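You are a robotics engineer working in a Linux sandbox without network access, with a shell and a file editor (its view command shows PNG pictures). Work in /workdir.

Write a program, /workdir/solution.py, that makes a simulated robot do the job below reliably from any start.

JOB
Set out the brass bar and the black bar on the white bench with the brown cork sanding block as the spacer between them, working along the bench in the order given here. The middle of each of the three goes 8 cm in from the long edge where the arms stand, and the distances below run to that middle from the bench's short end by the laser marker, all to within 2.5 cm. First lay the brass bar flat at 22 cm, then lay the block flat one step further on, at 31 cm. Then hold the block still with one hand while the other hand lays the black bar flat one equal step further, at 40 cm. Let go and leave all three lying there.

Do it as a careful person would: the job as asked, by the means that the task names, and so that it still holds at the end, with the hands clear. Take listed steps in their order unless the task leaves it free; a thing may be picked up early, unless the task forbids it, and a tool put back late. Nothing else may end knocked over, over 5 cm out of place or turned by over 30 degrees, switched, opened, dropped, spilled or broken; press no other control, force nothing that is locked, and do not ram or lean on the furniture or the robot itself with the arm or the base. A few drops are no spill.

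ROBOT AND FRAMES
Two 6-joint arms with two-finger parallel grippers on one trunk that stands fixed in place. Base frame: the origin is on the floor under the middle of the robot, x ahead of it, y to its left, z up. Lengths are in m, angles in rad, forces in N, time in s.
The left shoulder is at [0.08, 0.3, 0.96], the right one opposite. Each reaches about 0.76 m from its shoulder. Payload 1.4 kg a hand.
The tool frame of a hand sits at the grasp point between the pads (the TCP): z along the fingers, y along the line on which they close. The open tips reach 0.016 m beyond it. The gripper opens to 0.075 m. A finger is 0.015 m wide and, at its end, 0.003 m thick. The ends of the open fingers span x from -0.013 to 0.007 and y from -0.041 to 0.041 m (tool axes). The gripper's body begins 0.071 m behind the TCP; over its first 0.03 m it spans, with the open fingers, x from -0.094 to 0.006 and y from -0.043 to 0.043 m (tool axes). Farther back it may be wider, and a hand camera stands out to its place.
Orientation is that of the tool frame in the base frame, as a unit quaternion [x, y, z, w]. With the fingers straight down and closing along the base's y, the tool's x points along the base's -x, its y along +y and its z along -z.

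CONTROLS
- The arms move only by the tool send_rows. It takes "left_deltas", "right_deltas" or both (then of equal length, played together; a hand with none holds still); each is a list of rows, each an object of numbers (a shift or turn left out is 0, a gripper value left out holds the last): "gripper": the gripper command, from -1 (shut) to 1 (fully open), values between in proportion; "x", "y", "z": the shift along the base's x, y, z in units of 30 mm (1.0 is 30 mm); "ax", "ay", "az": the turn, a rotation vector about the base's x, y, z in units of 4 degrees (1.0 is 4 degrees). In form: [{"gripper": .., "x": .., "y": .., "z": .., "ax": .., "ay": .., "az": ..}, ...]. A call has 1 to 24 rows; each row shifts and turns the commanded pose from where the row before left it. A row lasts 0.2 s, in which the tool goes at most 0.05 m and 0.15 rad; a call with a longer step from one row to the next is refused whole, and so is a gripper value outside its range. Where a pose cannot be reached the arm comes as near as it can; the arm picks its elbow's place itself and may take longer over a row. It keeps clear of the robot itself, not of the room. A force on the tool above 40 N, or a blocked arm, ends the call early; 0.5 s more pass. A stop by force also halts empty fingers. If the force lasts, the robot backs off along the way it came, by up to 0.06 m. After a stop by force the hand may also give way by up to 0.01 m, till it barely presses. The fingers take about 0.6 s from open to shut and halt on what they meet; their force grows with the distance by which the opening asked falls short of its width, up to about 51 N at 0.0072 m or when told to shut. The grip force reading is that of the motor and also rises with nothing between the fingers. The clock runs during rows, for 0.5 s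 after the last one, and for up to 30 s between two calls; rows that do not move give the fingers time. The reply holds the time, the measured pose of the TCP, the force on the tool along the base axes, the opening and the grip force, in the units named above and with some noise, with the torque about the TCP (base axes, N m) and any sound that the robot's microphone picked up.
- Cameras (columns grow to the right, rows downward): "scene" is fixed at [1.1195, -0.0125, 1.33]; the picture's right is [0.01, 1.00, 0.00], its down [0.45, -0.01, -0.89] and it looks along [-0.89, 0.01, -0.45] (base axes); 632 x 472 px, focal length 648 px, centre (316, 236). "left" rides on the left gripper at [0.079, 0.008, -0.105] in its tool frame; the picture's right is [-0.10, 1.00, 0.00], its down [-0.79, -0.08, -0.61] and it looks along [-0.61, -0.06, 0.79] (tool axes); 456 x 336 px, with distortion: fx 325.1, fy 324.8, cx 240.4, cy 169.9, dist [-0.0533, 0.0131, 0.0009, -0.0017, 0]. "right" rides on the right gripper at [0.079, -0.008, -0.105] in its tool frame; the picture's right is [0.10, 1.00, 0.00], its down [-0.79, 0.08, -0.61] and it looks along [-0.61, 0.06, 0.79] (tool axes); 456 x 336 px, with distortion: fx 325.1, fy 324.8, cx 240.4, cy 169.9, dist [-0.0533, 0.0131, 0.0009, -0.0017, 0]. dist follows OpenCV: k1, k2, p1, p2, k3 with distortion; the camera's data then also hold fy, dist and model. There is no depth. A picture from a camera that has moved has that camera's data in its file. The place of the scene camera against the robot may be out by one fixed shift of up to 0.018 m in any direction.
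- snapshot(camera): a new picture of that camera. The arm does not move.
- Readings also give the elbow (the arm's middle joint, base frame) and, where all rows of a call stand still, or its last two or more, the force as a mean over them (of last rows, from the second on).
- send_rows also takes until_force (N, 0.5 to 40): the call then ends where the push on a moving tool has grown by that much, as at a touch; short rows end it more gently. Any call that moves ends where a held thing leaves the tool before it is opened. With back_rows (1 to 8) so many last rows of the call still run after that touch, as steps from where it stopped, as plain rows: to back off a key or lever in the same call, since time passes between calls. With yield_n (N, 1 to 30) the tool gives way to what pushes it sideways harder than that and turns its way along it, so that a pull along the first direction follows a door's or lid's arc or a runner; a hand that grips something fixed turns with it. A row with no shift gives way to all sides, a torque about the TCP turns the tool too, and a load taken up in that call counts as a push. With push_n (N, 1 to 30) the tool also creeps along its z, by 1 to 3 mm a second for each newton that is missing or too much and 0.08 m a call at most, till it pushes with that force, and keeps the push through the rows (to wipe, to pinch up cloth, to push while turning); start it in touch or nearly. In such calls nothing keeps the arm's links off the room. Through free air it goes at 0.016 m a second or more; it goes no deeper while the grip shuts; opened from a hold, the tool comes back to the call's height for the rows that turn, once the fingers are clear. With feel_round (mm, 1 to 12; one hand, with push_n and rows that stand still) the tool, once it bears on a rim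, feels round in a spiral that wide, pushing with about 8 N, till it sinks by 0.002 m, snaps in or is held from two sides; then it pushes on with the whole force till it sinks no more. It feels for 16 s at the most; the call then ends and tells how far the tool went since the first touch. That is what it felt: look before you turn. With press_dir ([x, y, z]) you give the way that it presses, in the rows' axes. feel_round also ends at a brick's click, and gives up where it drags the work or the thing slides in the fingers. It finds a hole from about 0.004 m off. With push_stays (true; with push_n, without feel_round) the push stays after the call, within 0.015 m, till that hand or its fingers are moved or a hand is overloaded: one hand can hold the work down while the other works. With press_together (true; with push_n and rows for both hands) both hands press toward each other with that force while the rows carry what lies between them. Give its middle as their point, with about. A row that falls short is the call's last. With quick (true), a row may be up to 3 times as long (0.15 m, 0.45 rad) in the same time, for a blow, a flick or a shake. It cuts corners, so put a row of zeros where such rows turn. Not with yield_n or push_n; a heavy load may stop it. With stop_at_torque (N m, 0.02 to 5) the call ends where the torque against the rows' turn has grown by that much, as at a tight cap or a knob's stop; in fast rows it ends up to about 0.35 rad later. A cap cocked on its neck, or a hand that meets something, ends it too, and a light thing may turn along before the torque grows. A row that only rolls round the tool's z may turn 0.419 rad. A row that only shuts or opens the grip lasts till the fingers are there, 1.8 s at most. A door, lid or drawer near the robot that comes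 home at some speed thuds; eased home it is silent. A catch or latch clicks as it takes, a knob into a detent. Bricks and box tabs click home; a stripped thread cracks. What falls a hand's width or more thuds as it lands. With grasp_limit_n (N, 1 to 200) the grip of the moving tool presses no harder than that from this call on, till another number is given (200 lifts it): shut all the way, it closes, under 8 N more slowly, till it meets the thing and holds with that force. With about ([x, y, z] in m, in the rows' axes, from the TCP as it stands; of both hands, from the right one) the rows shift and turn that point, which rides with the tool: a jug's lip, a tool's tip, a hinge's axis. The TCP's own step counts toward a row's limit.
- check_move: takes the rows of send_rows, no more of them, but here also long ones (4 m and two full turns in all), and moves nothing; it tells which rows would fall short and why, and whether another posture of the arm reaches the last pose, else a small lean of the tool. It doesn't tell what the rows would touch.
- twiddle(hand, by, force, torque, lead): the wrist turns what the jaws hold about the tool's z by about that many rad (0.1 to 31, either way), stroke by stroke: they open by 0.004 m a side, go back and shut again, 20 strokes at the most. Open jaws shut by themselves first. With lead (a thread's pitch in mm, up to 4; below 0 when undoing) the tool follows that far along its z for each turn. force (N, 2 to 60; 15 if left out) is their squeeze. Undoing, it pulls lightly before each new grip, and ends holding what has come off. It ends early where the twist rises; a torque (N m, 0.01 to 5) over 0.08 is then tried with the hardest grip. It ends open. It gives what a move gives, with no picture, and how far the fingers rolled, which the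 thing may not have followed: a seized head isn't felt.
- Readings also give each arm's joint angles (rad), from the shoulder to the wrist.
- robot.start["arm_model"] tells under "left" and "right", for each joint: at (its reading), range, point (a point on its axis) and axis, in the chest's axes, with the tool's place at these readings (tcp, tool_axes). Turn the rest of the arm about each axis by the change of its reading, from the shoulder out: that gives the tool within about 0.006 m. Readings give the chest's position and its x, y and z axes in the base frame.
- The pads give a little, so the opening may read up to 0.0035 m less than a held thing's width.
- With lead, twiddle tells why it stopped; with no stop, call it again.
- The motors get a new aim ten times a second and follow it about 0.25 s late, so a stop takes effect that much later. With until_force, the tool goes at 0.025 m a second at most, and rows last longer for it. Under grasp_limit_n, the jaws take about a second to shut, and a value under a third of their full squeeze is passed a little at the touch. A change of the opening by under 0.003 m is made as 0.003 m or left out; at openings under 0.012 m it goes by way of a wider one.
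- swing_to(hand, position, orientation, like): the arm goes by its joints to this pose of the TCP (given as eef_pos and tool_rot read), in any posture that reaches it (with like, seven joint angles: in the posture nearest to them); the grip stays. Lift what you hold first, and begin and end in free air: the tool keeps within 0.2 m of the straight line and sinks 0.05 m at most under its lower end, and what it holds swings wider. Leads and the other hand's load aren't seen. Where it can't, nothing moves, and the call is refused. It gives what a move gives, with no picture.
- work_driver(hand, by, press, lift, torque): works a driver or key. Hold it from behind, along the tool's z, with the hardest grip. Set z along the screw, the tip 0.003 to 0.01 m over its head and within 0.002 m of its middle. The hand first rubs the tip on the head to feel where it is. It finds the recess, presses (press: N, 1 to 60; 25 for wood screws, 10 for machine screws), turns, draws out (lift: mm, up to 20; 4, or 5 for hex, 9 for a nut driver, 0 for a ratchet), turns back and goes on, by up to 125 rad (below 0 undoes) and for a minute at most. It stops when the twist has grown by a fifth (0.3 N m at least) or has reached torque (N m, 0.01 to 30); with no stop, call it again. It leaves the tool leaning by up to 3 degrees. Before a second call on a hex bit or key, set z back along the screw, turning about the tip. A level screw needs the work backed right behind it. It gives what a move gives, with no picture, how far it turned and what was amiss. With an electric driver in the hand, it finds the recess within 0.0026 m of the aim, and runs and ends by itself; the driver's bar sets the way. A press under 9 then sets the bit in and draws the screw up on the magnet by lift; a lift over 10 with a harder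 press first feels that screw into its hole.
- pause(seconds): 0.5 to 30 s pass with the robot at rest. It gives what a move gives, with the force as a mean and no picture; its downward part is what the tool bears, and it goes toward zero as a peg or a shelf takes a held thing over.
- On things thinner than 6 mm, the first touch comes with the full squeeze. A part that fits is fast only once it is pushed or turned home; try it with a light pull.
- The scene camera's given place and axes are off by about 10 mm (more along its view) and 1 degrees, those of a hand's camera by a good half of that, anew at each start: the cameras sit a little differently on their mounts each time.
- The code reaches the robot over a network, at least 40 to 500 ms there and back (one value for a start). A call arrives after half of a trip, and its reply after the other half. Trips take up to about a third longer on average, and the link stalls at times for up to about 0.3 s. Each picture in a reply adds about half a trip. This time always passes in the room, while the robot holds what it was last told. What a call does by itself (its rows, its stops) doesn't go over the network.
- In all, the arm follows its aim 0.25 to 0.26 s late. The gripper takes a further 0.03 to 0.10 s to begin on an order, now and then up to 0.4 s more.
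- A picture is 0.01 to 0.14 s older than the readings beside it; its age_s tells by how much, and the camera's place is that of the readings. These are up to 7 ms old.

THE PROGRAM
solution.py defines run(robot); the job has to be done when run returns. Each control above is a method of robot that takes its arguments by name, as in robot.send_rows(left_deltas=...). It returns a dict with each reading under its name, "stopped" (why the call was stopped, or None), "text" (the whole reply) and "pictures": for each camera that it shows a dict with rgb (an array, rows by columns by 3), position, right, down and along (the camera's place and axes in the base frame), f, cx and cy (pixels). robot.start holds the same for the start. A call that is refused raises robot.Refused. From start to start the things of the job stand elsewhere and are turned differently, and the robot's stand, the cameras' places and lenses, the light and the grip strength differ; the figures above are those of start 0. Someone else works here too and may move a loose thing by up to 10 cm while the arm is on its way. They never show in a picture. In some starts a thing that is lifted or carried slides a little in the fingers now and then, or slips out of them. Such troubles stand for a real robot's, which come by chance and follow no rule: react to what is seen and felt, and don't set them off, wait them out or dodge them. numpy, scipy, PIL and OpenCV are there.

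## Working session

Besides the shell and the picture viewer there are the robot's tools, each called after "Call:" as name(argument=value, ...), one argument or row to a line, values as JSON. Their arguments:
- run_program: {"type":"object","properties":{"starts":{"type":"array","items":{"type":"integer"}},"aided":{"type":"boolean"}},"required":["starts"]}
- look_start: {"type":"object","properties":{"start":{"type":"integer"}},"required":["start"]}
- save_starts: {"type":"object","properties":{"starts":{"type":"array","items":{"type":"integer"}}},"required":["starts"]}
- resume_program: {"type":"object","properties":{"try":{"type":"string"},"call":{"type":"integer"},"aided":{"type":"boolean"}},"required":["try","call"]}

Start 0 reads:
time_s: 0.0
left_eef_pos: [0.306, 0.3023, 0.8855]
left_tool_rot: [0.001, 1.0, 0.002, 0.002]
left_wrist_force: [-0.3, 0.0, 0.1]
left_wrist_torque: [0.05, 0.01, 0.0]
left_gripper_width: 0.0751
left_finger_force: 0.0
left_joint angles: [-0.005, 0.136, 0.0, 2.063, 0.939, 1.574, -0.007]
left_elbow: [0.116, 0.3001, 1.2221]
right_eef_pos: [0.3071, -0.3006, 0.8846]
right_tool_rot: [0.001, 1.0, 0.002, 0.004]
right_wrist_force: [-0.9, 0.3, 0.5]
right_wrist_torque: [-0.01, 0.02, 0.01]
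right_gripper_width: 0.0751
right_finger_force: 0.1
right_joint angles: [-0.005, 0.138, 0.0, 2.065, 0.932, 1.567, -0.003]
right_elbow: [0.116, -0.3, 1.2212]
chest position: [0.0, -0.0001, 0.96]
chest axes: [[1.0, 0.0, 0.0], [0.0, 1.0, 0.0], [0.0, 0.0, 1.0]]
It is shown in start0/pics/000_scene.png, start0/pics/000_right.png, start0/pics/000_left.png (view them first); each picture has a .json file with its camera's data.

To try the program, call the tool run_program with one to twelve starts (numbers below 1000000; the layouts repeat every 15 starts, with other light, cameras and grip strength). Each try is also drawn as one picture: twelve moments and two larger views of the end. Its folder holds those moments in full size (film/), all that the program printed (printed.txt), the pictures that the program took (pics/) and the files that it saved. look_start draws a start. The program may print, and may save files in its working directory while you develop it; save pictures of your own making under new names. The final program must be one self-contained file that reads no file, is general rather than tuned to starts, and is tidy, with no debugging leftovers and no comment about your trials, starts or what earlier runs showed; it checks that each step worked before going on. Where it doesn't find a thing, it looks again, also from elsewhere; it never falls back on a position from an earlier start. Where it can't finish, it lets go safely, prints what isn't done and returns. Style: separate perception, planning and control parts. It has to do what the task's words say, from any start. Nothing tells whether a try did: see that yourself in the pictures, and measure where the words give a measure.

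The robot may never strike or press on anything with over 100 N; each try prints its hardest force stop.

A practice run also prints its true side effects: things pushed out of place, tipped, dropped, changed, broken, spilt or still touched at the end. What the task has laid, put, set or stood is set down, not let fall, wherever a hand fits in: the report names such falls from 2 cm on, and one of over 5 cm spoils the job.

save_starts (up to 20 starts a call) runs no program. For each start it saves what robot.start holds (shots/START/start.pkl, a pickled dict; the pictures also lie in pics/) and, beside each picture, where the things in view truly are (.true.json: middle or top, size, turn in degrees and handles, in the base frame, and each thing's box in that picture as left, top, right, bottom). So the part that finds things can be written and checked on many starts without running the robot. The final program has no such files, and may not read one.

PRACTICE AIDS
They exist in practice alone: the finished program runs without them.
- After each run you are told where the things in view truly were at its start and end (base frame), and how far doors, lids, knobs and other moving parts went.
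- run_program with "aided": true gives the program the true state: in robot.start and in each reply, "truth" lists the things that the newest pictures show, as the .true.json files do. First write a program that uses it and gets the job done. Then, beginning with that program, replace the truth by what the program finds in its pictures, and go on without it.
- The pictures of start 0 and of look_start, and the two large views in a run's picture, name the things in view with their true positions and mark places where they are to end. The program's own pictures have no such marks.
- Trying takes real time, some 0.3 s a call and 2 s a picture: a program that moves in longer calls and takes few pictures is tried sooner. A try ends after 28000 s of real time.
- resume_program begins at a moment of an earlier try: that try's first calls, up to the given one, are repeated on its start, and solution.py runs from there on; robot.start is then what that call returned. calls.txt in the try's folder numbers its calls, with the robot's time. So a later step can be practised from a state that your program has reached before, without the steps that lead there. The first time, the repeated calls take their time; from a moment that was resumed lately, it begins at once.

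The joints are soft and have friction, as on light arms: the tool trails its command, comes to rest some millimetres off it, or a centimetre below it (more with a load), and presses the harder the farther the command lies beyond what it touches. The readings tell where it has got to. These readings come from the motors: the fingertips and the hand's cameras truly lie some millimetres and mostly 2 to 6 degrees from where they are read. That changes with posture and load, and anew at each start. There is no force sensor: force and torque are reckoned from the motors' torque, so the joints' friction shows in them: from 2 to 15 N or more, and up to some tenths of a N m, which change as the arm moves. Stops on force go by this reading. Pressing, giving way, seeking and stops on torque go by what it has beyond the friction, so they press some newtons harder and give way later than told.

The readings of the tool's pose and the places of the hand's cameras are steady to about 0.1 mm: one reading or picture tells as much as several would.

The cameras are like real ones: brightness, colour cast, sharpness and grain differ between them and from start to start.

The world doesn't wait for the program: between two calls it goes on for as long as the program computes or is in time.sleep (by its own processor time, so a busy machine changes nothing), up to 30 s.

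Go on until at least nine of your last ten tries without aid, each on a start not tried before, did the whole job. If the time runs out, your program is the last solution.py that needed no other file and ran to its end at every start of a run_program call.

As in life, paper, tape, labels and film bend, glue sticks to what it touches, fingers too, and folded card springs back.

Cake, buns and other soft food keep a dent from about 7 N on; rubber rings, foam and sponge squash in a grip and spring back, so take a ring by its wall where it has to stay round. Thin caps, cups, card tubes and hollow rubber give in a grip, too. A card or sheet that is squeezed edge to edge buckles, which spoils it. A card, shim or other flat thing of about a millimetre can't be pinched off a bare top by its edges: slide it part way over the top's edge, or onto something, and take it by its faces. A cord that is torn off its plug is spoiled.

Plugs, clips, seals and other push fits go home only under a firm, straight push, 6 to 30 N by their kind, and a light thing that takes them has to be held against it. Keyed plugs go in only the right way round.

```bash
cd /workdir; ls -laR . | head -50; cat start0/pics/*.json; nproc; python3 -V
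```

```text
.:
total 16
drwxr-xr-x  4 agent agent 4096 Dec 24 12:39 .
drwxr-xr-x 22 root  root  4096 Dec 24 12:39 ..
drwxr-xr-x  2 agent agent 4096 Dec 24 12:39 pics
drwxr-xr-x  3 agent agent 4096 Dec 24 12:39 start0

./pics:
total 8
drwxr-xr-x 2 agent agent 4096 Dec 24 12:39 .
drwxr-xr-x 4 agent agent 4096 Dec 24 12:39 ..

./start0:
total 12
drwxr-xr-x 3 agent agent 4096 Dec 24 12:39 .
drwxr-xr-x 4 agent agent 4096 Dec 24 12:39 ..
drwxr-xr-x 2 agent agent 4096 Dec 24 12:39 pics

./start0/pics:
total 716
drwxr-xr-x 2 agent agent   4096 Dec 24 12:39 .
drwxr-xr-x 3 agent agent   4096 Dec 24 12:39 ..
-rw-r--r-- 1 agent agent    275 Jan  1  1970 000_left.json
-rw-r--r-- 1 agent agent 193419 Jan  1  1970 000_left.png
-rw-r--r-- 1 agent agent    275 Jan  1  1970 000_right.json
-rw-r--r-- 1 agent agent 169227 Jan  1  1970 000_right.png
-rw-r--r-- 1 agent agent    195 Jan  1  1970 000_scene.json
-rw-r--r-- 1 agent agent 341322 Jan  1  1970 000_scene.png
{"position": [0.2273, 0.3097, 0.9892], "right": [0.0974, 0.9953, 0.005], "down": [0.7854, -0.08, 0.6137], "along": [0.6113, -0.0557, -0.7895], "f": 325.1, "cx": 240.4, "cy": 169.9, "fy": 324.8, "dist": [-0.0533, 0.0131, 0.0009, -0.0017, 0], "model": "radial", "age_s": 0.083}{"position": [0.2279, -0.3089, 0.988], "right": [-0.098, 0.9952, 0.0043], "down": [0.7824, 0.0743, 0.6184], "along": [0.6151, 0.0639, -0.7859], "f": 325.1, "cx": 240.4, "cy": 169.9, "fy": 324.8, "dist": [-0.0533, 0.0131, 0.0009, -0.0017, 0], "model": "radial", "age_s": 0.11}{"position": [1.1195, -0.0125, 1.33], "right": [0.014, 0.9999, 0.0], "down": [0.4469, -0.0062, -0.8946], "along": [-0.8945, 0.0125, -0.4469], "f": 648.4, "cx": 316.0, "cy": 236.0, "age_s": 0.099}2
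Python 3.13.15
```

View /workdir/start0/pics/000_scene.png

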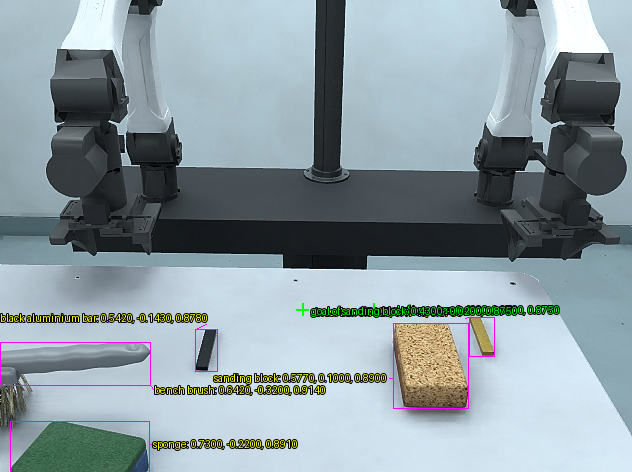

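View /workdir/start0/pics/000_left.png

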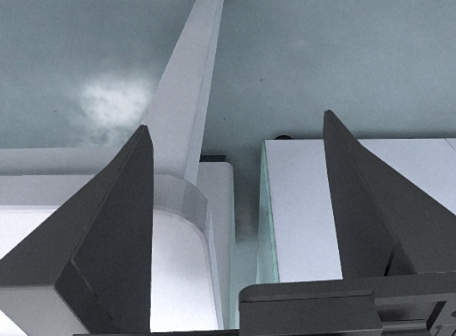

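View /workdir/start0/pics/000_right.png

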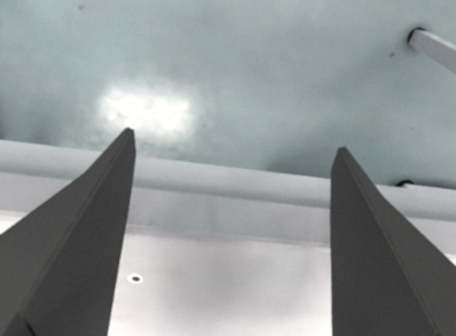

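Call:
save_starts(
  starts=[0,1,2,3,4,5,6,7,8,9,10,11,12,13,14,15,16,17,18,19],
)

```text
shots/0: start.pkl, pics/000_scene.true.json, pics/000_right.true.json, pics/000_left.true.json
shots/1: start.pkl, pics/000_scene.true.json, pics/000_right.true.json, pics/000_left.true.json
shots/2: start.pkl, pics/000_scene.true.json, pics/000_right.true.json, pics/000_left.true.json
shots/3: start.pkl, pics/000_scene.true.json, pics/000_right.true.json, pics/000_left.true.json
shots/4: start.pkl, pics/000_scene.true.json, pics/000_right.true.json, pics/000_left.true.json
shots/5: start.pkl, pics/000_scene.true.json, pics/000_right.true.json, pics/000_left.true.json
shots/6: start.pkl, pics/000_scene.true.json, pics/000_right.true.json, pics/000_left.true.json
shots/7: start.pkl, pics/000_scene.true.json, pics/000_right.true.json, pics/000_left.true.json
shots/8: start.pkl, pics/000_scene.true.json, pics/000_right.true.json, pics/000_left.true.json
shots/9: start.pkl, pics/000_scene.true.json, pics/000_right.true.json, pics/000_left.true.json
shots/10: start.pkl, pics/000_scene.true.json, pics/000_right.true.json, pics/000_left.true.json
shots/11: start.pkl, pics/000_scene.true.json, pics/000_right.true.json, pics/000_left.true.json
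shots/12: start.pkl, pics/000_scene.true.json, pics/000_right.true.json, pics/000_left.true.json
shots/13: start.pkl, pics/000_scene.true.json, pics/000_right.true.json, pics/000_left.true.json
shots/14: start.pkl, pics/000_scene.true.json, pics/000_right.true.json, pics/000_left.true.json
shots/15: start.pkl, pics/000_scene.true.json, pics/000_right.true.json, pics/000_left.true.json
shots/16: start.pkl, pics/000_scene.true.json, pics/000_right.true.json, pics/000_left.true.json
shots/17: start.pkl, pics/000_scene.true.json, pics/000_right.true.json, pics/000_left.true.json
shots/18: start.pkl, pics/000_scene.true.json, pics/000_right.true.json, pics/000_left.true.json
shots/19: start.pkl, pics/000_scene.true.json, pics/000_right.true.json, pics/000_left.true.json
```

Call:
look_start(
  start=1,
)

```text
time_s: 0.0
left_eef_pos: [0.3062, 0.3003, 0.8851]
left_tool_rot: [0.001, 1.0, -0.003, 0.002]
left_wrist_force: [-0.6, 0.2, 0.0]
left_wrist_torque: [-0.05, -0.01, -0.02]
left_gripper_width: 0.075
left_finger_force: 0.0
left_joint angles: [-0.005, 0.138, 0.0, 2.063, 0.937, 1.564, -0.005]
left_elbow: [0.116, 0.2999, 1.2221]
right_eef_pos: [0.3069, -0.3008, 0.8845]
right_tool_rot: [-0.001, 1.0, 0.001, 0.003]
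right_wrist_force: [-1.1, -0.5, -0.3]
right_wrist_torque: [-0.04, 0.0, 0.0]
right_gripper_width: 0.075
right_finger_force: 0.0
right_joint angles: [-0.003, 0.138, 0.0, 2.065, 0.934, 1.569, -0.005]
right_elbow: [0.1161, -0.3001, 1.221]
chest position: [0.0, 0.0, 0.9599]
chest axes: [[1.0, 0.0, 0.0], [0.0, 1.0, 0.0], [0.0, 0.0, 1.0]]
pictures: runs/002_start1/pics/000_scene.png, runs/002_start1/pics/000_right.png, runs/002_start1/pics/000_left.png
```

```bash
cd /workdir; ls -R shots/0; cat shots/0/pics/*.true.json; python3 -c "
import pickle
d=pickle.load(open('shots/0/start.pkl','rb'))
for k,v in d.items():
    if k=='pictures':
        for c,p in v.items(): print(c,{a:(b if a!='rgb' else b.shape) for a,b in p.items()})
    else: print(k,repr(v))
"
```

```text
shots/0:
pics
start.pkl

shots/0/pics:
000_left.json
000_left.png
000_left.true.json
000_right.json
000_right.png
000_right.true.json
000_scene.json
000_scene.png
000_scene.true.json
{"time_s": 0.0, "things": [{"name": "brass bar", "centre": [0.509, 0.174, 0.878], "size": [0.013, 0.07, 0.006], "yaw": -90.0, "tilt": 0, "foot_top_z": [0.875, 0.881]}, {"name": "sanding block", "centre": [0.577, 0.1, 0.89], "size": [0.11, 0.062, 0.03], "yaw": 0.0, "tilt": 0, "foot_top_z": [0.875, 0.905]}, {"name": "black aluminium bar", "centre": [0.542, -0.143, 0.878], "size": [0.013, 0.07, 0.006], "yaw": -90.0, "tilt": 0, "foot_top_z": [0.875, 0.881]}, {"name": "bench brush", "centre": [0.642, -0.32, 0.914], "size": [0.284, 0.036, 0.078], "yaw": -87.0, "tilt": 0, "foot_top_z": [0.875, 0.953], "handles": [[0.638, -0.236, 0.938]]}, {"name": "sponge", "centre": [0.73, -0.22, 0.891], "corners": [[0.77, -0.184, 0.878], [0.712, -0.169, 0.878], [0.69, -0.256, 0.892], [0.748, -0.271, 0.878]], "top_z": 0.907}]}{"time_s": 0.0, "things": [{"name":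 "brass bar", "centre": [0.509, 0.174, 0.878], "size": [0.013, 0.07, 0.006], "yaw": -90.0, "tilt": 0, "foot_top_z": [0.875, 0.881]}, {"name": "sanding block", "centre": [0.577, 0.1, 0.89], "size": [0.11, 0.062, 0.03], "yaw": 0.0, "tilt": 0, "foot_top_z": [0.875, 0.905]}, {"name": "black aluminium bar", "centre": [0.542, -0.143, 0.878], "size": [0.013, 0.07, 0.006], "yaw": -90.0, "tilt": 0, "foot_top_z": [0.875, 0.881]}, {"name": "bench brush", "centre": [0.642, -0.32, 0.914], "size": [0.284, 0.036, 0.078], "yaw": -87.0, "tilt": 0, "foot_top_z": [0.875, 0.953], "handles": [[0.638, -0.236, 0.938]]}, {"name": "sponge", "centre": [0.73, -0.22, 0.891], "corners": [[0.77, -0.184, 0.878], [0.712, -0.169, 0.878], [0.69, -0.256, 0.892], [0.748, -0.271, 0.878]], "top_z": 0.907}]}{"time_s": 0.0, "things": [{"name": "brass bar", "centre": [0.509, 0.174, 0.878], "size": [0.013, 0.07, 0.006], "yaw": -90.0, "tilt": 0, "foot_top_z": [0.875, 0.881], "box": [469, 317, 494, 356]}, {"name": "sanding block", "centre": [0.577, 0.1, 0.89], "size": [0.11, 0.062, 0.03], "yaw": 0.0, "tilt": 0, "foot_top_z": [0.875, 0.905], "box": [393, 323, 468, 408]}, {"name": "black aluminium bar", "centre": [0.542, -0.143, 0.878], "size": [0.013, 0.07, 0.006], "yaw": -90.0, "tilt": 0, "foot_top_z": [0.875, 0.881], "box": [195, 329, 217, 371]}, {"name": "bench brush", "centre": [0.642, -0.32, 0.914], "size": [0.284, 0.036, 0.078], "yaw": -87.0, "tilt": 0, "foot_top_z": [0.875, 0.953], "handles": [[0.638, -0.236, 0.938]], "box": [0, 342, 150, 385]}, {"name": "sponge", "centre": [0.73, -0.22, 0.891], "corners": [[0.77, -0.184, 0.878], [0.712, -0.169, 0.878], [0.69, -0.256, 0.892], [0.748, -0.271, 0.878]], "top_z": 0.907, "box": [10, 421, 149, 472]}]}stopped None
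text 'time_s: 0.0\nleft_eef_pos: [0.306, 0.3023, 0.8855]\nleft_tool_rot: [0.001, 1.0, 0.002, 0.002]\nleft_wrist_force: [-0.3, 0.0, 0.1]\nleft_wrist_torque: [0.05, 0.01, 0.0]\nleft_gripper_width: 0.0751\nleft_finger_force: 0.0\nleft_joint angles: [-0.005, 0.136, 0.0, 2.063, 0.939, 1.574, -0.007]\nleft_elbow: [0.116, 0.3001, 1.2221]\nright_eef_pos: [0.3071, -0.3006, 0.8846]\nright_tool_rot: [0.001, 1.0, 0.002, 0.004]\nright_wrist_force: [-0.9, 0.3, 0.5]\nright_wrist_torque: [-0.01, 0.02, 0.01]\nright_gripper_width: 0.0751\nright_finger_force: 0.1\nright_joint angles: [-0.005, 0.138, 0.0, 2.065, 0.932, 1.567, -0.003]\nright_elbow: [0.116, -0.3, 1.2212]\nchest position: [0.0, -0.0001, 0.96]\nchest axes: [[1.0, 0.0, 0.0], [0.0, 1.0, 0.0], [0.0, 0.0, 1.0]]'
time_s 0.0
left_eef_pos [0.306, 0.3023, 0.8855]
left_tool_rot [0.001, 1.0, 0.002, 0.002]
left_wrist_force [-0.3, 0.0, 0.1]
left_wrist_torque [0.05, 0.01, 0.0]
left_gripper_width 0.0751
left_finger_force 0.0
left_joint angles [-0.005, 0.136, 0.0, 2.063, 0.939, 1.574, -0.007]
left_elbow [0.116, 0.3001, 1.2221]
right_eef_pos [0.3071, -0.3006, 0.8846]
right_tool_rot [0.001, 1.0, 0.002, 0.004]
right_wrist_force [-0.9, 0.3, 0.5]
right_wrist_torque [-0.01, 0.02, 0.01]
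right_gripper_width 0.0751
right_finger_force 0.1
right_joint angles [-0.005, 0.138, 0.0, 2.065, 0.932, 1.567, -0.003]
right_elbow [0.116, -0.3, 1.2212]
chest position [0.0, -0.0001, 0.96]
chest axes [[1.0, 0.0, 0.0], [0.0, 1.0, 0.0], [0.0, 0.0, 1.0]]
scene {'position': array([ 1.1195, -0.0125,  1.33  ]), 'right': array([0.014 , 0.9999, 0.    ]), 'down': array([ 0.4469, -0.0062, -0.8946]), 'along': array([-0.8945,  0.0125, -0.4469]), 'f': 648.4, 'cx': 316.0, 'cy': 236.0, 'age_s': 0.099, 'rgb': (472, 632, 3)}
right {'position': array([ 0.2279, -0.3089,  0.988 ]), 'right': array([-0.098 ,  0.9952,  0.0043]), 'down': array([0.7824, 0.0743, 0.6184]), 'along': array([ 0.6151,  0.0639, -0.7859]), 'f': 325.1, 'cx': 240.4, 'cy': 169.9, 'fy': 324.8, 'dist': array([-0.0533,  0.0131,  0.0009, -0.0017,  0.    ]), 'model': 'radial', 'age_s': 0.11, 'rgb': (336, 456, 3)}
left {'position': array([0.2273, 0.3097, 0.9892]), 'right': array([0.0974, 0.9953, 0.005 ]), 'down': array([ 0.7854, -0.08  ,  0.6137]), 'along': array([ 0.6113, -0.0557, -0.7895]), 'f': 325.1, 'cx': 240.4, 'cy': 169.9, 'fy': 324.8, 'dist': array([-0.0533,  0.0131,  0.0009, -0.0017,  0.    ]), 'model': 'radial', 'age_s': 0.083, 'rgb': (336, 456, 3)}
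arm_model {'left': {'at': [-0.00471, 0.13683, 0.0, 2.06298, 0.93881, 1.57481, -0.00646], 'range': [[-2.58309, 3.01942], [-1.53589, 2.05949], [0.0, 0.0], [0.03491, 3.05433], [-1.53589, 1.53589], [0.03491, 3.10669], [-2.05949, 2.05949]], 'point': [[0.06, 0.3, -0.0409], [0.08, 0.3001, 0.0], [0.08, 0.3001, 0.0], [0.116, 0.3002, 0.2615], [0.3494, 0.3013, 0.1659], [0.3891, 0.3016, 0.092], [0.3498, 0.3015, 0.0566]], 'axis': [[0.0, 0.0, -1.0], [-0.0047, 1.0, 0.0], [0.0, 0.0, 0.0], [-0.0047, 1.0, 0.0], [-0.0047, 1.0, 0.0], [1.0, 0.0047, 0.003], [-0.003, -0.0041, 1.0]], 'slides': [False, False, False, False, False, False, False], 'tcp': [0.3061, 0.3021, -0.0745], 'tool_axes': [[-1.0, 0.0018, -0.003], [0.0017, 1.0, 0.0041], [0.003, 0.0041, -1.0]]}, 'right': {'at': [-0.00471, 0.13788, 0.0, 2.06455, 0.93131, 1.56661, -0.00314], 'range': [[-2.58309, 3.01942], [-1.53589, 2.05949], [0.0, 0.0], [0.03491, 3.05433], [-1.53589, 1.53589], [0.03491, 3.10669], [-2.05949, 2.05949]], 'point': [[0.06, -0.3, -0.0409], [0.08, -0.3001, 0.0], [0.08, -0.3001, 0.0], [0.1163, -0.3002, 0.2615], [0.3494, -0.3013, 0.1653], [0.3895, -0.3015, 0.0916], [0.3503, -0.3012, 0.056]], 'axis': [[0.0, 0.0, 1.0], [0.0047, 1.0, 0.0], [0.0, 0.0, 0.0], [0.0047, 1.0, 0.0], [0.0047, 1.0, 0.0], [-1.0, 0.0047, -0.0079], [0.0079, 0.0042, -1.0]], 'slides': [False, False, False, False, False, False, False], 'tcp': [0.3073, -0.3006, -0.0754], 'tool_axes': [[-1.0, 0.0015, -0.0079], [0.0015, 1.0, 0.0042], [0.0079, 0.0042, -1.0]]}}
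```

```bash
cd /workdir; mkdir -p dev; cat > dev/mont.py <<'E'
import pickle,sys,numpy as np,cv2
def mont(ims,cols,scale=1):
    ims=[cv2.resize(i,None,fx=scale,fy=scale,interpolation=cv2.INTER_AREA) if scale!=1 else i for i in ims]
    h=max(i.shape[0] for i in ims);w=max(i.shape[1] for i in ims)
    rows=-(-len(ims)//cols)
    M=np.zeros((rows*h,cols*w,3),np.uint8)
    for k,i in enumerate(ims):
        M[k//cols*h:k//cols*h+i.shape[0],k%cols*w:k%cols*w+i.shape[1]]=i
    return M
if __name__=='__main__':
    for n,r in enumerate([range(0,6),range(6,12),range(12,18)]):
        ims=[]
        for s in r:
            d=pickle.load(open(f'shots/{s}/start.pkl','rb'))
            im=d['pictures']['scene']['rgb'][:,:,::-1].copy()
            cv2.putText(im,str(s),(5,25),0,0.8,(0,0,255),2)
            ims.append(im)
        cv2.imwrite(f'dev/m{n}.png',mont(ims,3))
E
python3 dev/mont.py
```

```text
(no output)
```

View /workdir/dev/m0.png

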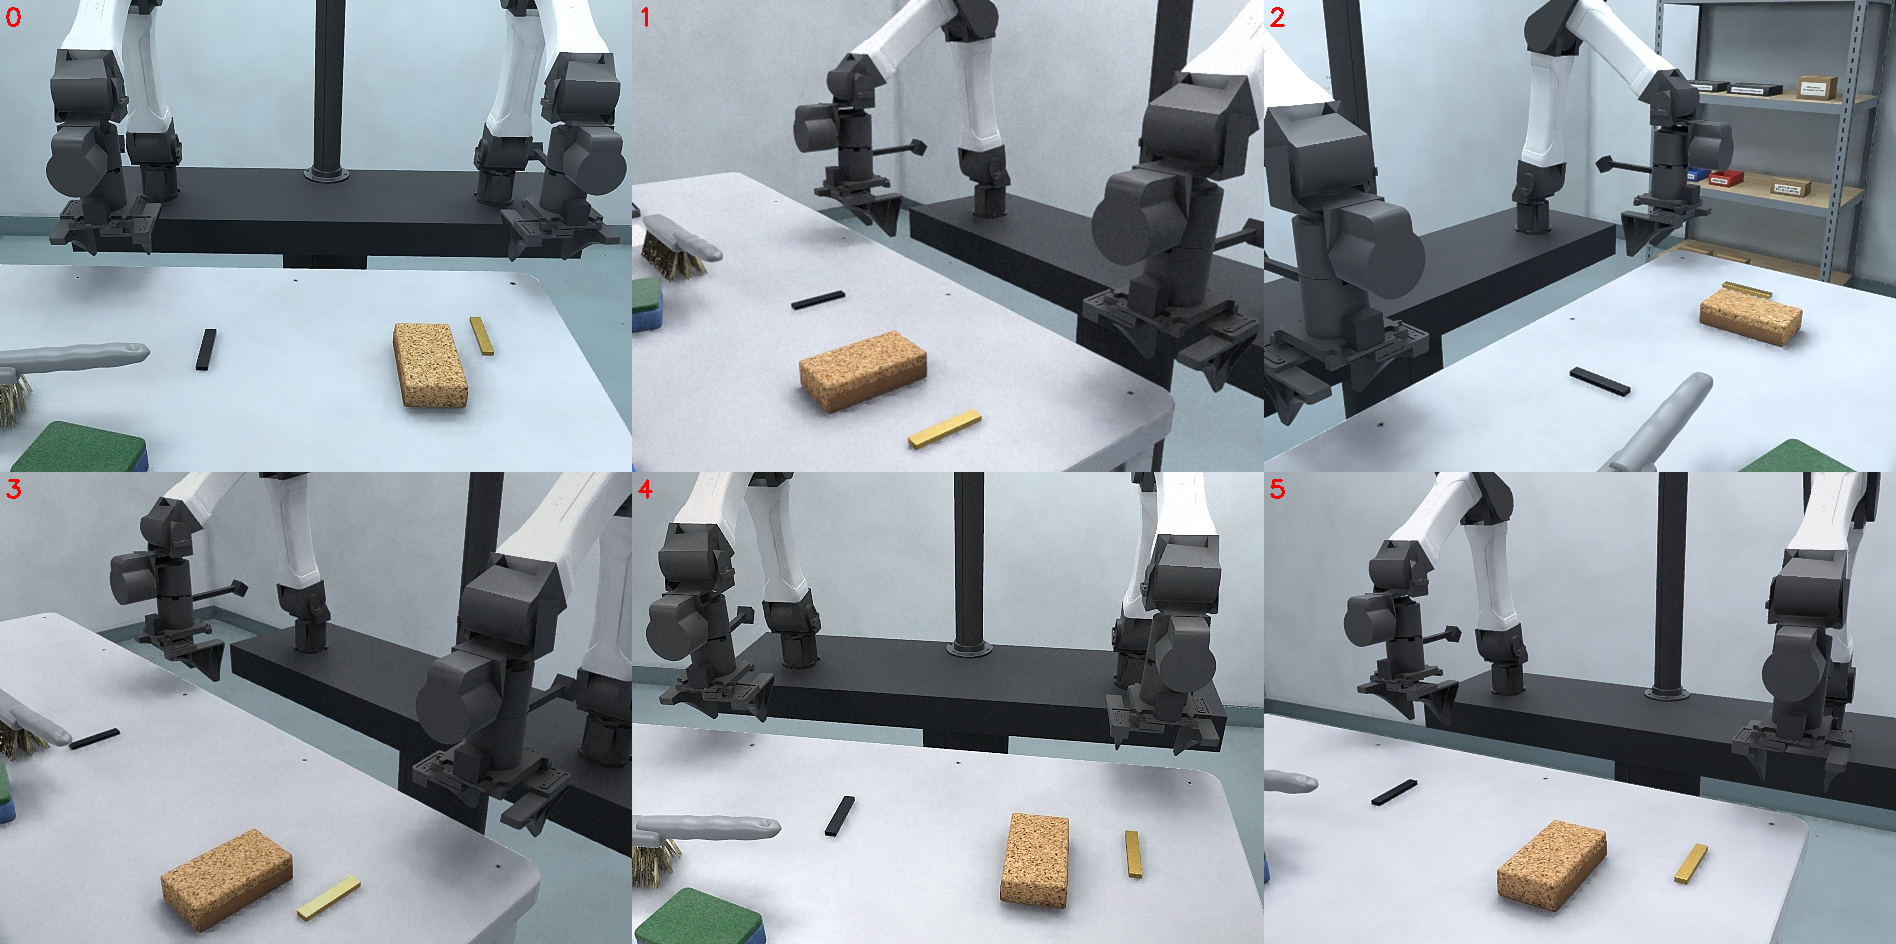

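View /workdir/dev/m1.png

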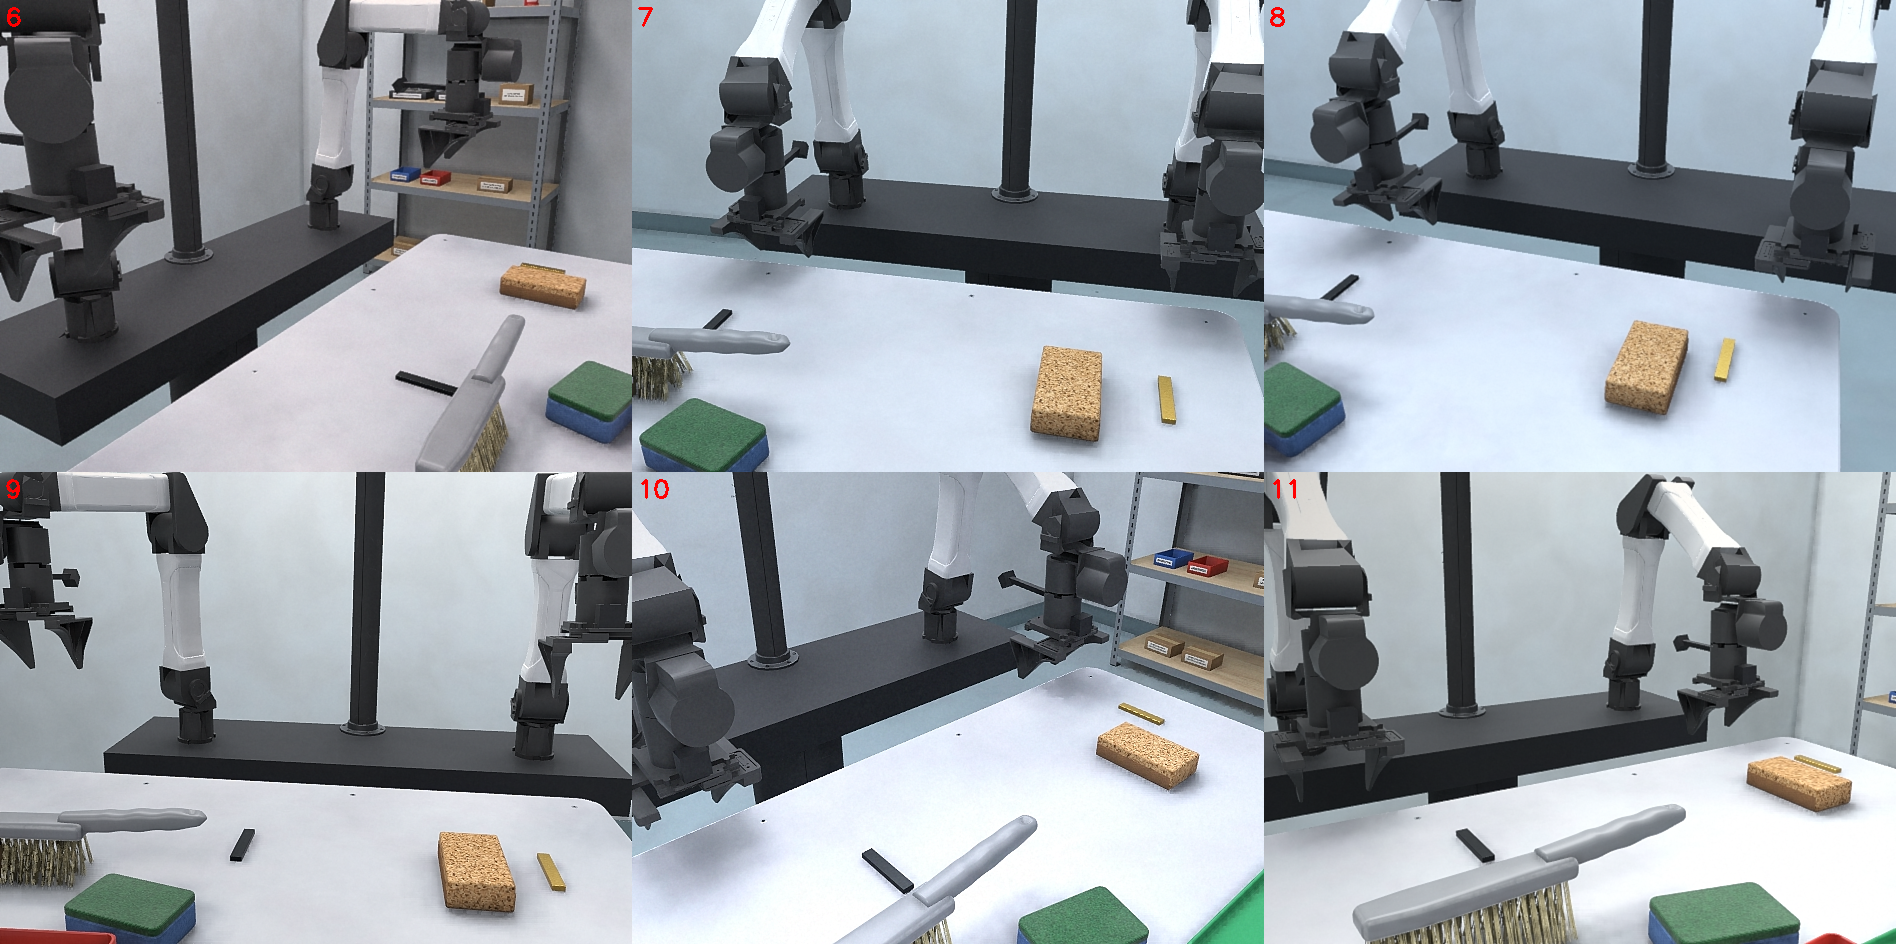

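View /workdir/dev/m2.png

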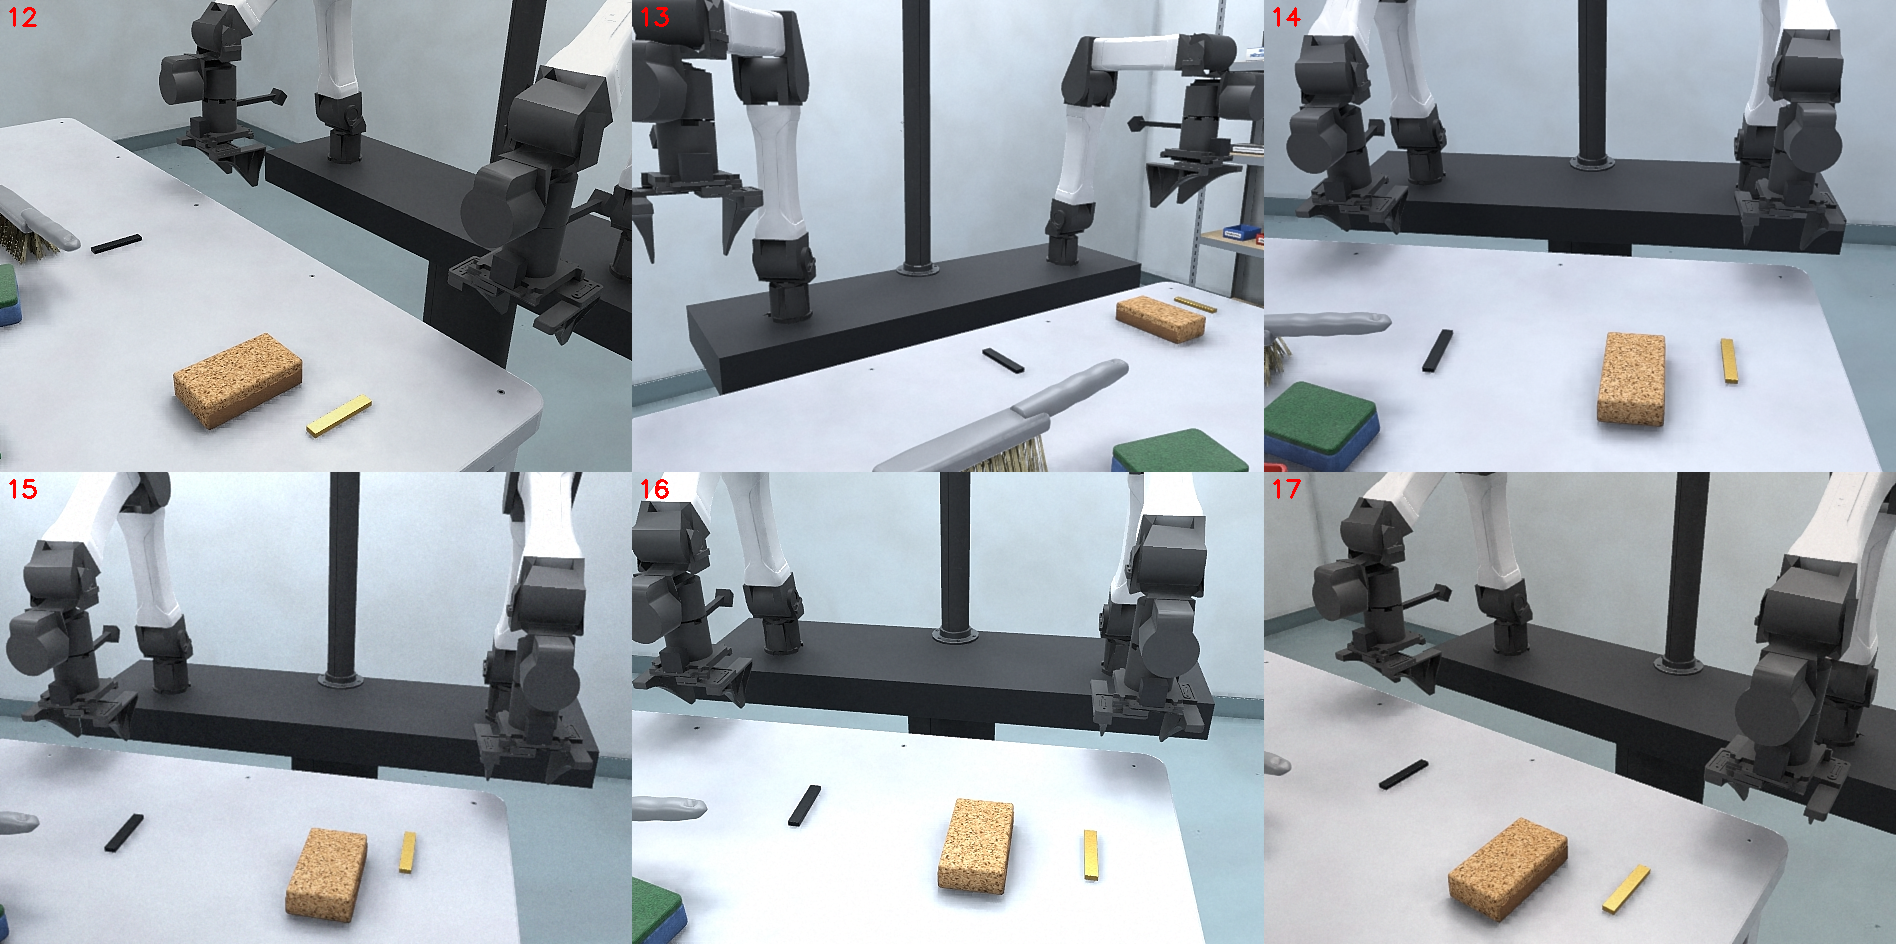

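View /workdir/runs/002_start1/pics/000_scene.png

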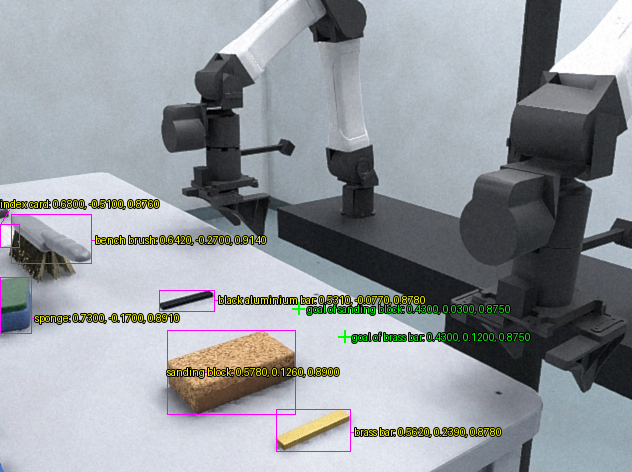

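```bash
cd /workdir; python3 -c "
import json,pickle
for s in range(20):
    t=json.load(open(f'shots/{s}/pics/000_scene.true.json'))
    d=pickle.load(open(f'shots/{s}/start.pkl','rb'))
    p=d['pictures']['scene']
    print(s,p['position'],p['along'],p['f'],p['rgb'].shape,d['left_eef_pos'],d['right_eef_pos'],d['chest position'])
    for th in t['things']:
        print('    ',th['name'],th['centre'],th.get('size'),th.get('yaw'),th.get('tilt'),th.get('foot_top_z'))
"; ls runs/002_start1/pics
```

```text
0 [ 1.1195 -0.0125  1.33  ] [-0.8945  0.0125 -0.4469] 648.4 (472, 632, 3) [0.306, 0.3023, 0.8855] [0.3071, -0.3006, 0.8846] [0.0, -0.0001, 0.96]
     brass bar [0.509, 0.174, 0.878] [0.013, 0.07, 0.006] -90.0 0 [0.875, 0.881]
     sanding block [0.577, 0.1, 0.89] [0.11, 0.062, 0.03] 0.0 0 [0.875, 0.905]
     black aluminium bar [0.542, -0.143, 0.878] [0.013, 0.07, 0.006] -90.0 0 [0.875, 0.881]
     bench brush [0.642, -0.32, 0.914] [0.284, 0.036, 0.078] -87.0 0 [0.875, 0.953]
     sponge [0.73, -0.22, 0.891] None None None None
1 [0.8262 0.6215 1.2114] [-0.5588 -0.7646 -0.321 ] 631.7 (472, 632, 3) [0.3062, 0.3003, 0.8851] [0.3069, -0.3008, 0.8845] [0.0, 0.0, 0.9599]
     brass bar [0.562, 0.239, 0.878] [0.013, 0.07, 0.006] -90.0 0 [0.875, 0.881]
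     sanding block [0.578, 0.126, 0.89] [0.11, 0.062, 0.03] 0.0 0 [0.875, 0.905]
     black aluminium bar [0.531, -0.077, 0.878] [0.013, 0.07, 0.006] -90.0 0 [0.875, 0.881]
     bench brush [0.642, -0.27, 0.914] [0.284, 0.036, 0.078] -87.0 0 [0.875, 0.953]
     index card [0.68, -0.51, 0.876] [0.127, 0.076, 0.002] -88.0 0 [0.875, 0.877]
     sponge [0.73, -0.17, 0.891] None None None None
2 [ 0.8596 -0.5892  1.2351] [-0.5762  0.7625 -0.2943] 648.4 (472, 632, 3) [0.3066, 0.2998, 0.8851] [0.3066, -0.3002, 0.8845] [0.0, 0.0, 0.9601]
     brass bar [0.525, 0.226, 0.878] [0.013, 0.07, 0.006] -90.0 0 [0.875, 0.881]
     sanding block [0.573, 0.122, 0.89] [0.11, 0.062, 0.03] 0.0 0 [0.875, 0.905]
     black aluminium bar [0.504, -0.105, 0.878] [0.013, 0.07, 0.006] -90.0 0 [0.875, 0.881]
     bench brush [0.642, -0.27, 0.914] [0.284, 0.036, 0.078] -87.0 0 [0.875, 0.953]
     sponge [0.73, -0.17, 0.891] None None None None
3 [0.8613 0.5885 1.2809] [-0.5927 -0.6827 -0.4273] 642.7 (472, 632, 3) [0.3066, 0.3018, 0.8851] [0.3069, -0.3023, 0.8849] [-0.0001, 0.0, 0.9599]
     brass bar [0.541, 0.266, 0.878] [0.013, 0.07, 0.006] -90.0 0 [0.875, 0.881]
     sanding block [0.6, 0.189, 0.89] [0.11, 0.062, 0.03] 0.0 0 [0.875, 0.905]
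     black aluminium bar [0.561, -0.189, 0.878] [0.013, 0.07, 0.006] -90.0 0 [0.875, 0.881]
     bench brush [0.642, -0.22, 0.914] [0.284, 0.036, 0.078] -87.0 0 [0.875, 0.953]
4 [1.0929 0.1753 1.3389] [-0.8703 -0.1561 -0.467 ] 648.4 (472, 632, 3) [0.3063, 0.2996, 0.8843] [0.3063, -0.2981, 0.8842] [0.0001, -0.0001, 0.9599]
     brass bar [0.536, 0.267, 0.878] [0.013, 0.07, 0.006] -90.0 0 [0.875, 0.881]
     sanding block [0.573, 0.167, 0.89] [0.11, 0.062, 0.03] 0.0 0 [0.875, 0.905]
     black aluminium bar [0.523, -0.063, 0.878] [0.013, 0.07, 0.006] -90.0 0 [0.875, 0.881]
     bench brush [0.642, -0.22, 0.914] [0.284, 0.036, 0.078] -87.0 0 [0.875, 0.953]
5 [1.1101 0.3995 1.2221] [-0.8514 -0.4313 -0.2987] 648.4 (472, 632, 3) [0.3061, 0.2988, 0.8847] [0.3064, -0.2974, 0.8844] [0.0001, 0.0001, 0.9598]
     brass bar [0.557, 0.241, 0.878] [0.013, 0.07, 0.006] -90.0 0 [0.875, 0.881]
     sanding block [0.631, 0.126, 0.89] [0.11, 0.062, 0.03] 0.0 0 [0.875, 0.905]
     black aluminium bar [0.557, -0.145, 0.878] [0.013, 0.07, 0.006] -90.0 0 [0.875, 0.881]
     bench brush [0.692, -0.27, 0.914] [0.284, 0.036, 0.078] -87.0 0 [0.875, 0.953]
6 [ 0.7372 -0.7859  1.2489] [-0.5143  0.8059 -0.2933] 626.7 (472, 632, 3) [0.3058, 0.3009, 1.0329] [0.2367, -0.4631, 1.0345] [-0.0002, -0.0001, 0.96]
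     brass bar [0.532, 0.225, 0.878] [0.013, 0.07, 0.006] -90.0 0 [0.875, 0.881]
000_left.json
000_left.png
000_right.json
000_right.png
000_scene.json
000_scene.pngTraceback (most recent call last):
  File "<string>", line 9, in <module>
    print('    ',th['name'],th['centre'],th.get('size'),th.get('yaw'),th.get('tilt'),th.get('foot_top_z'))
                            ~~^^^^^^^^^^
KeyError: 'centre'
```

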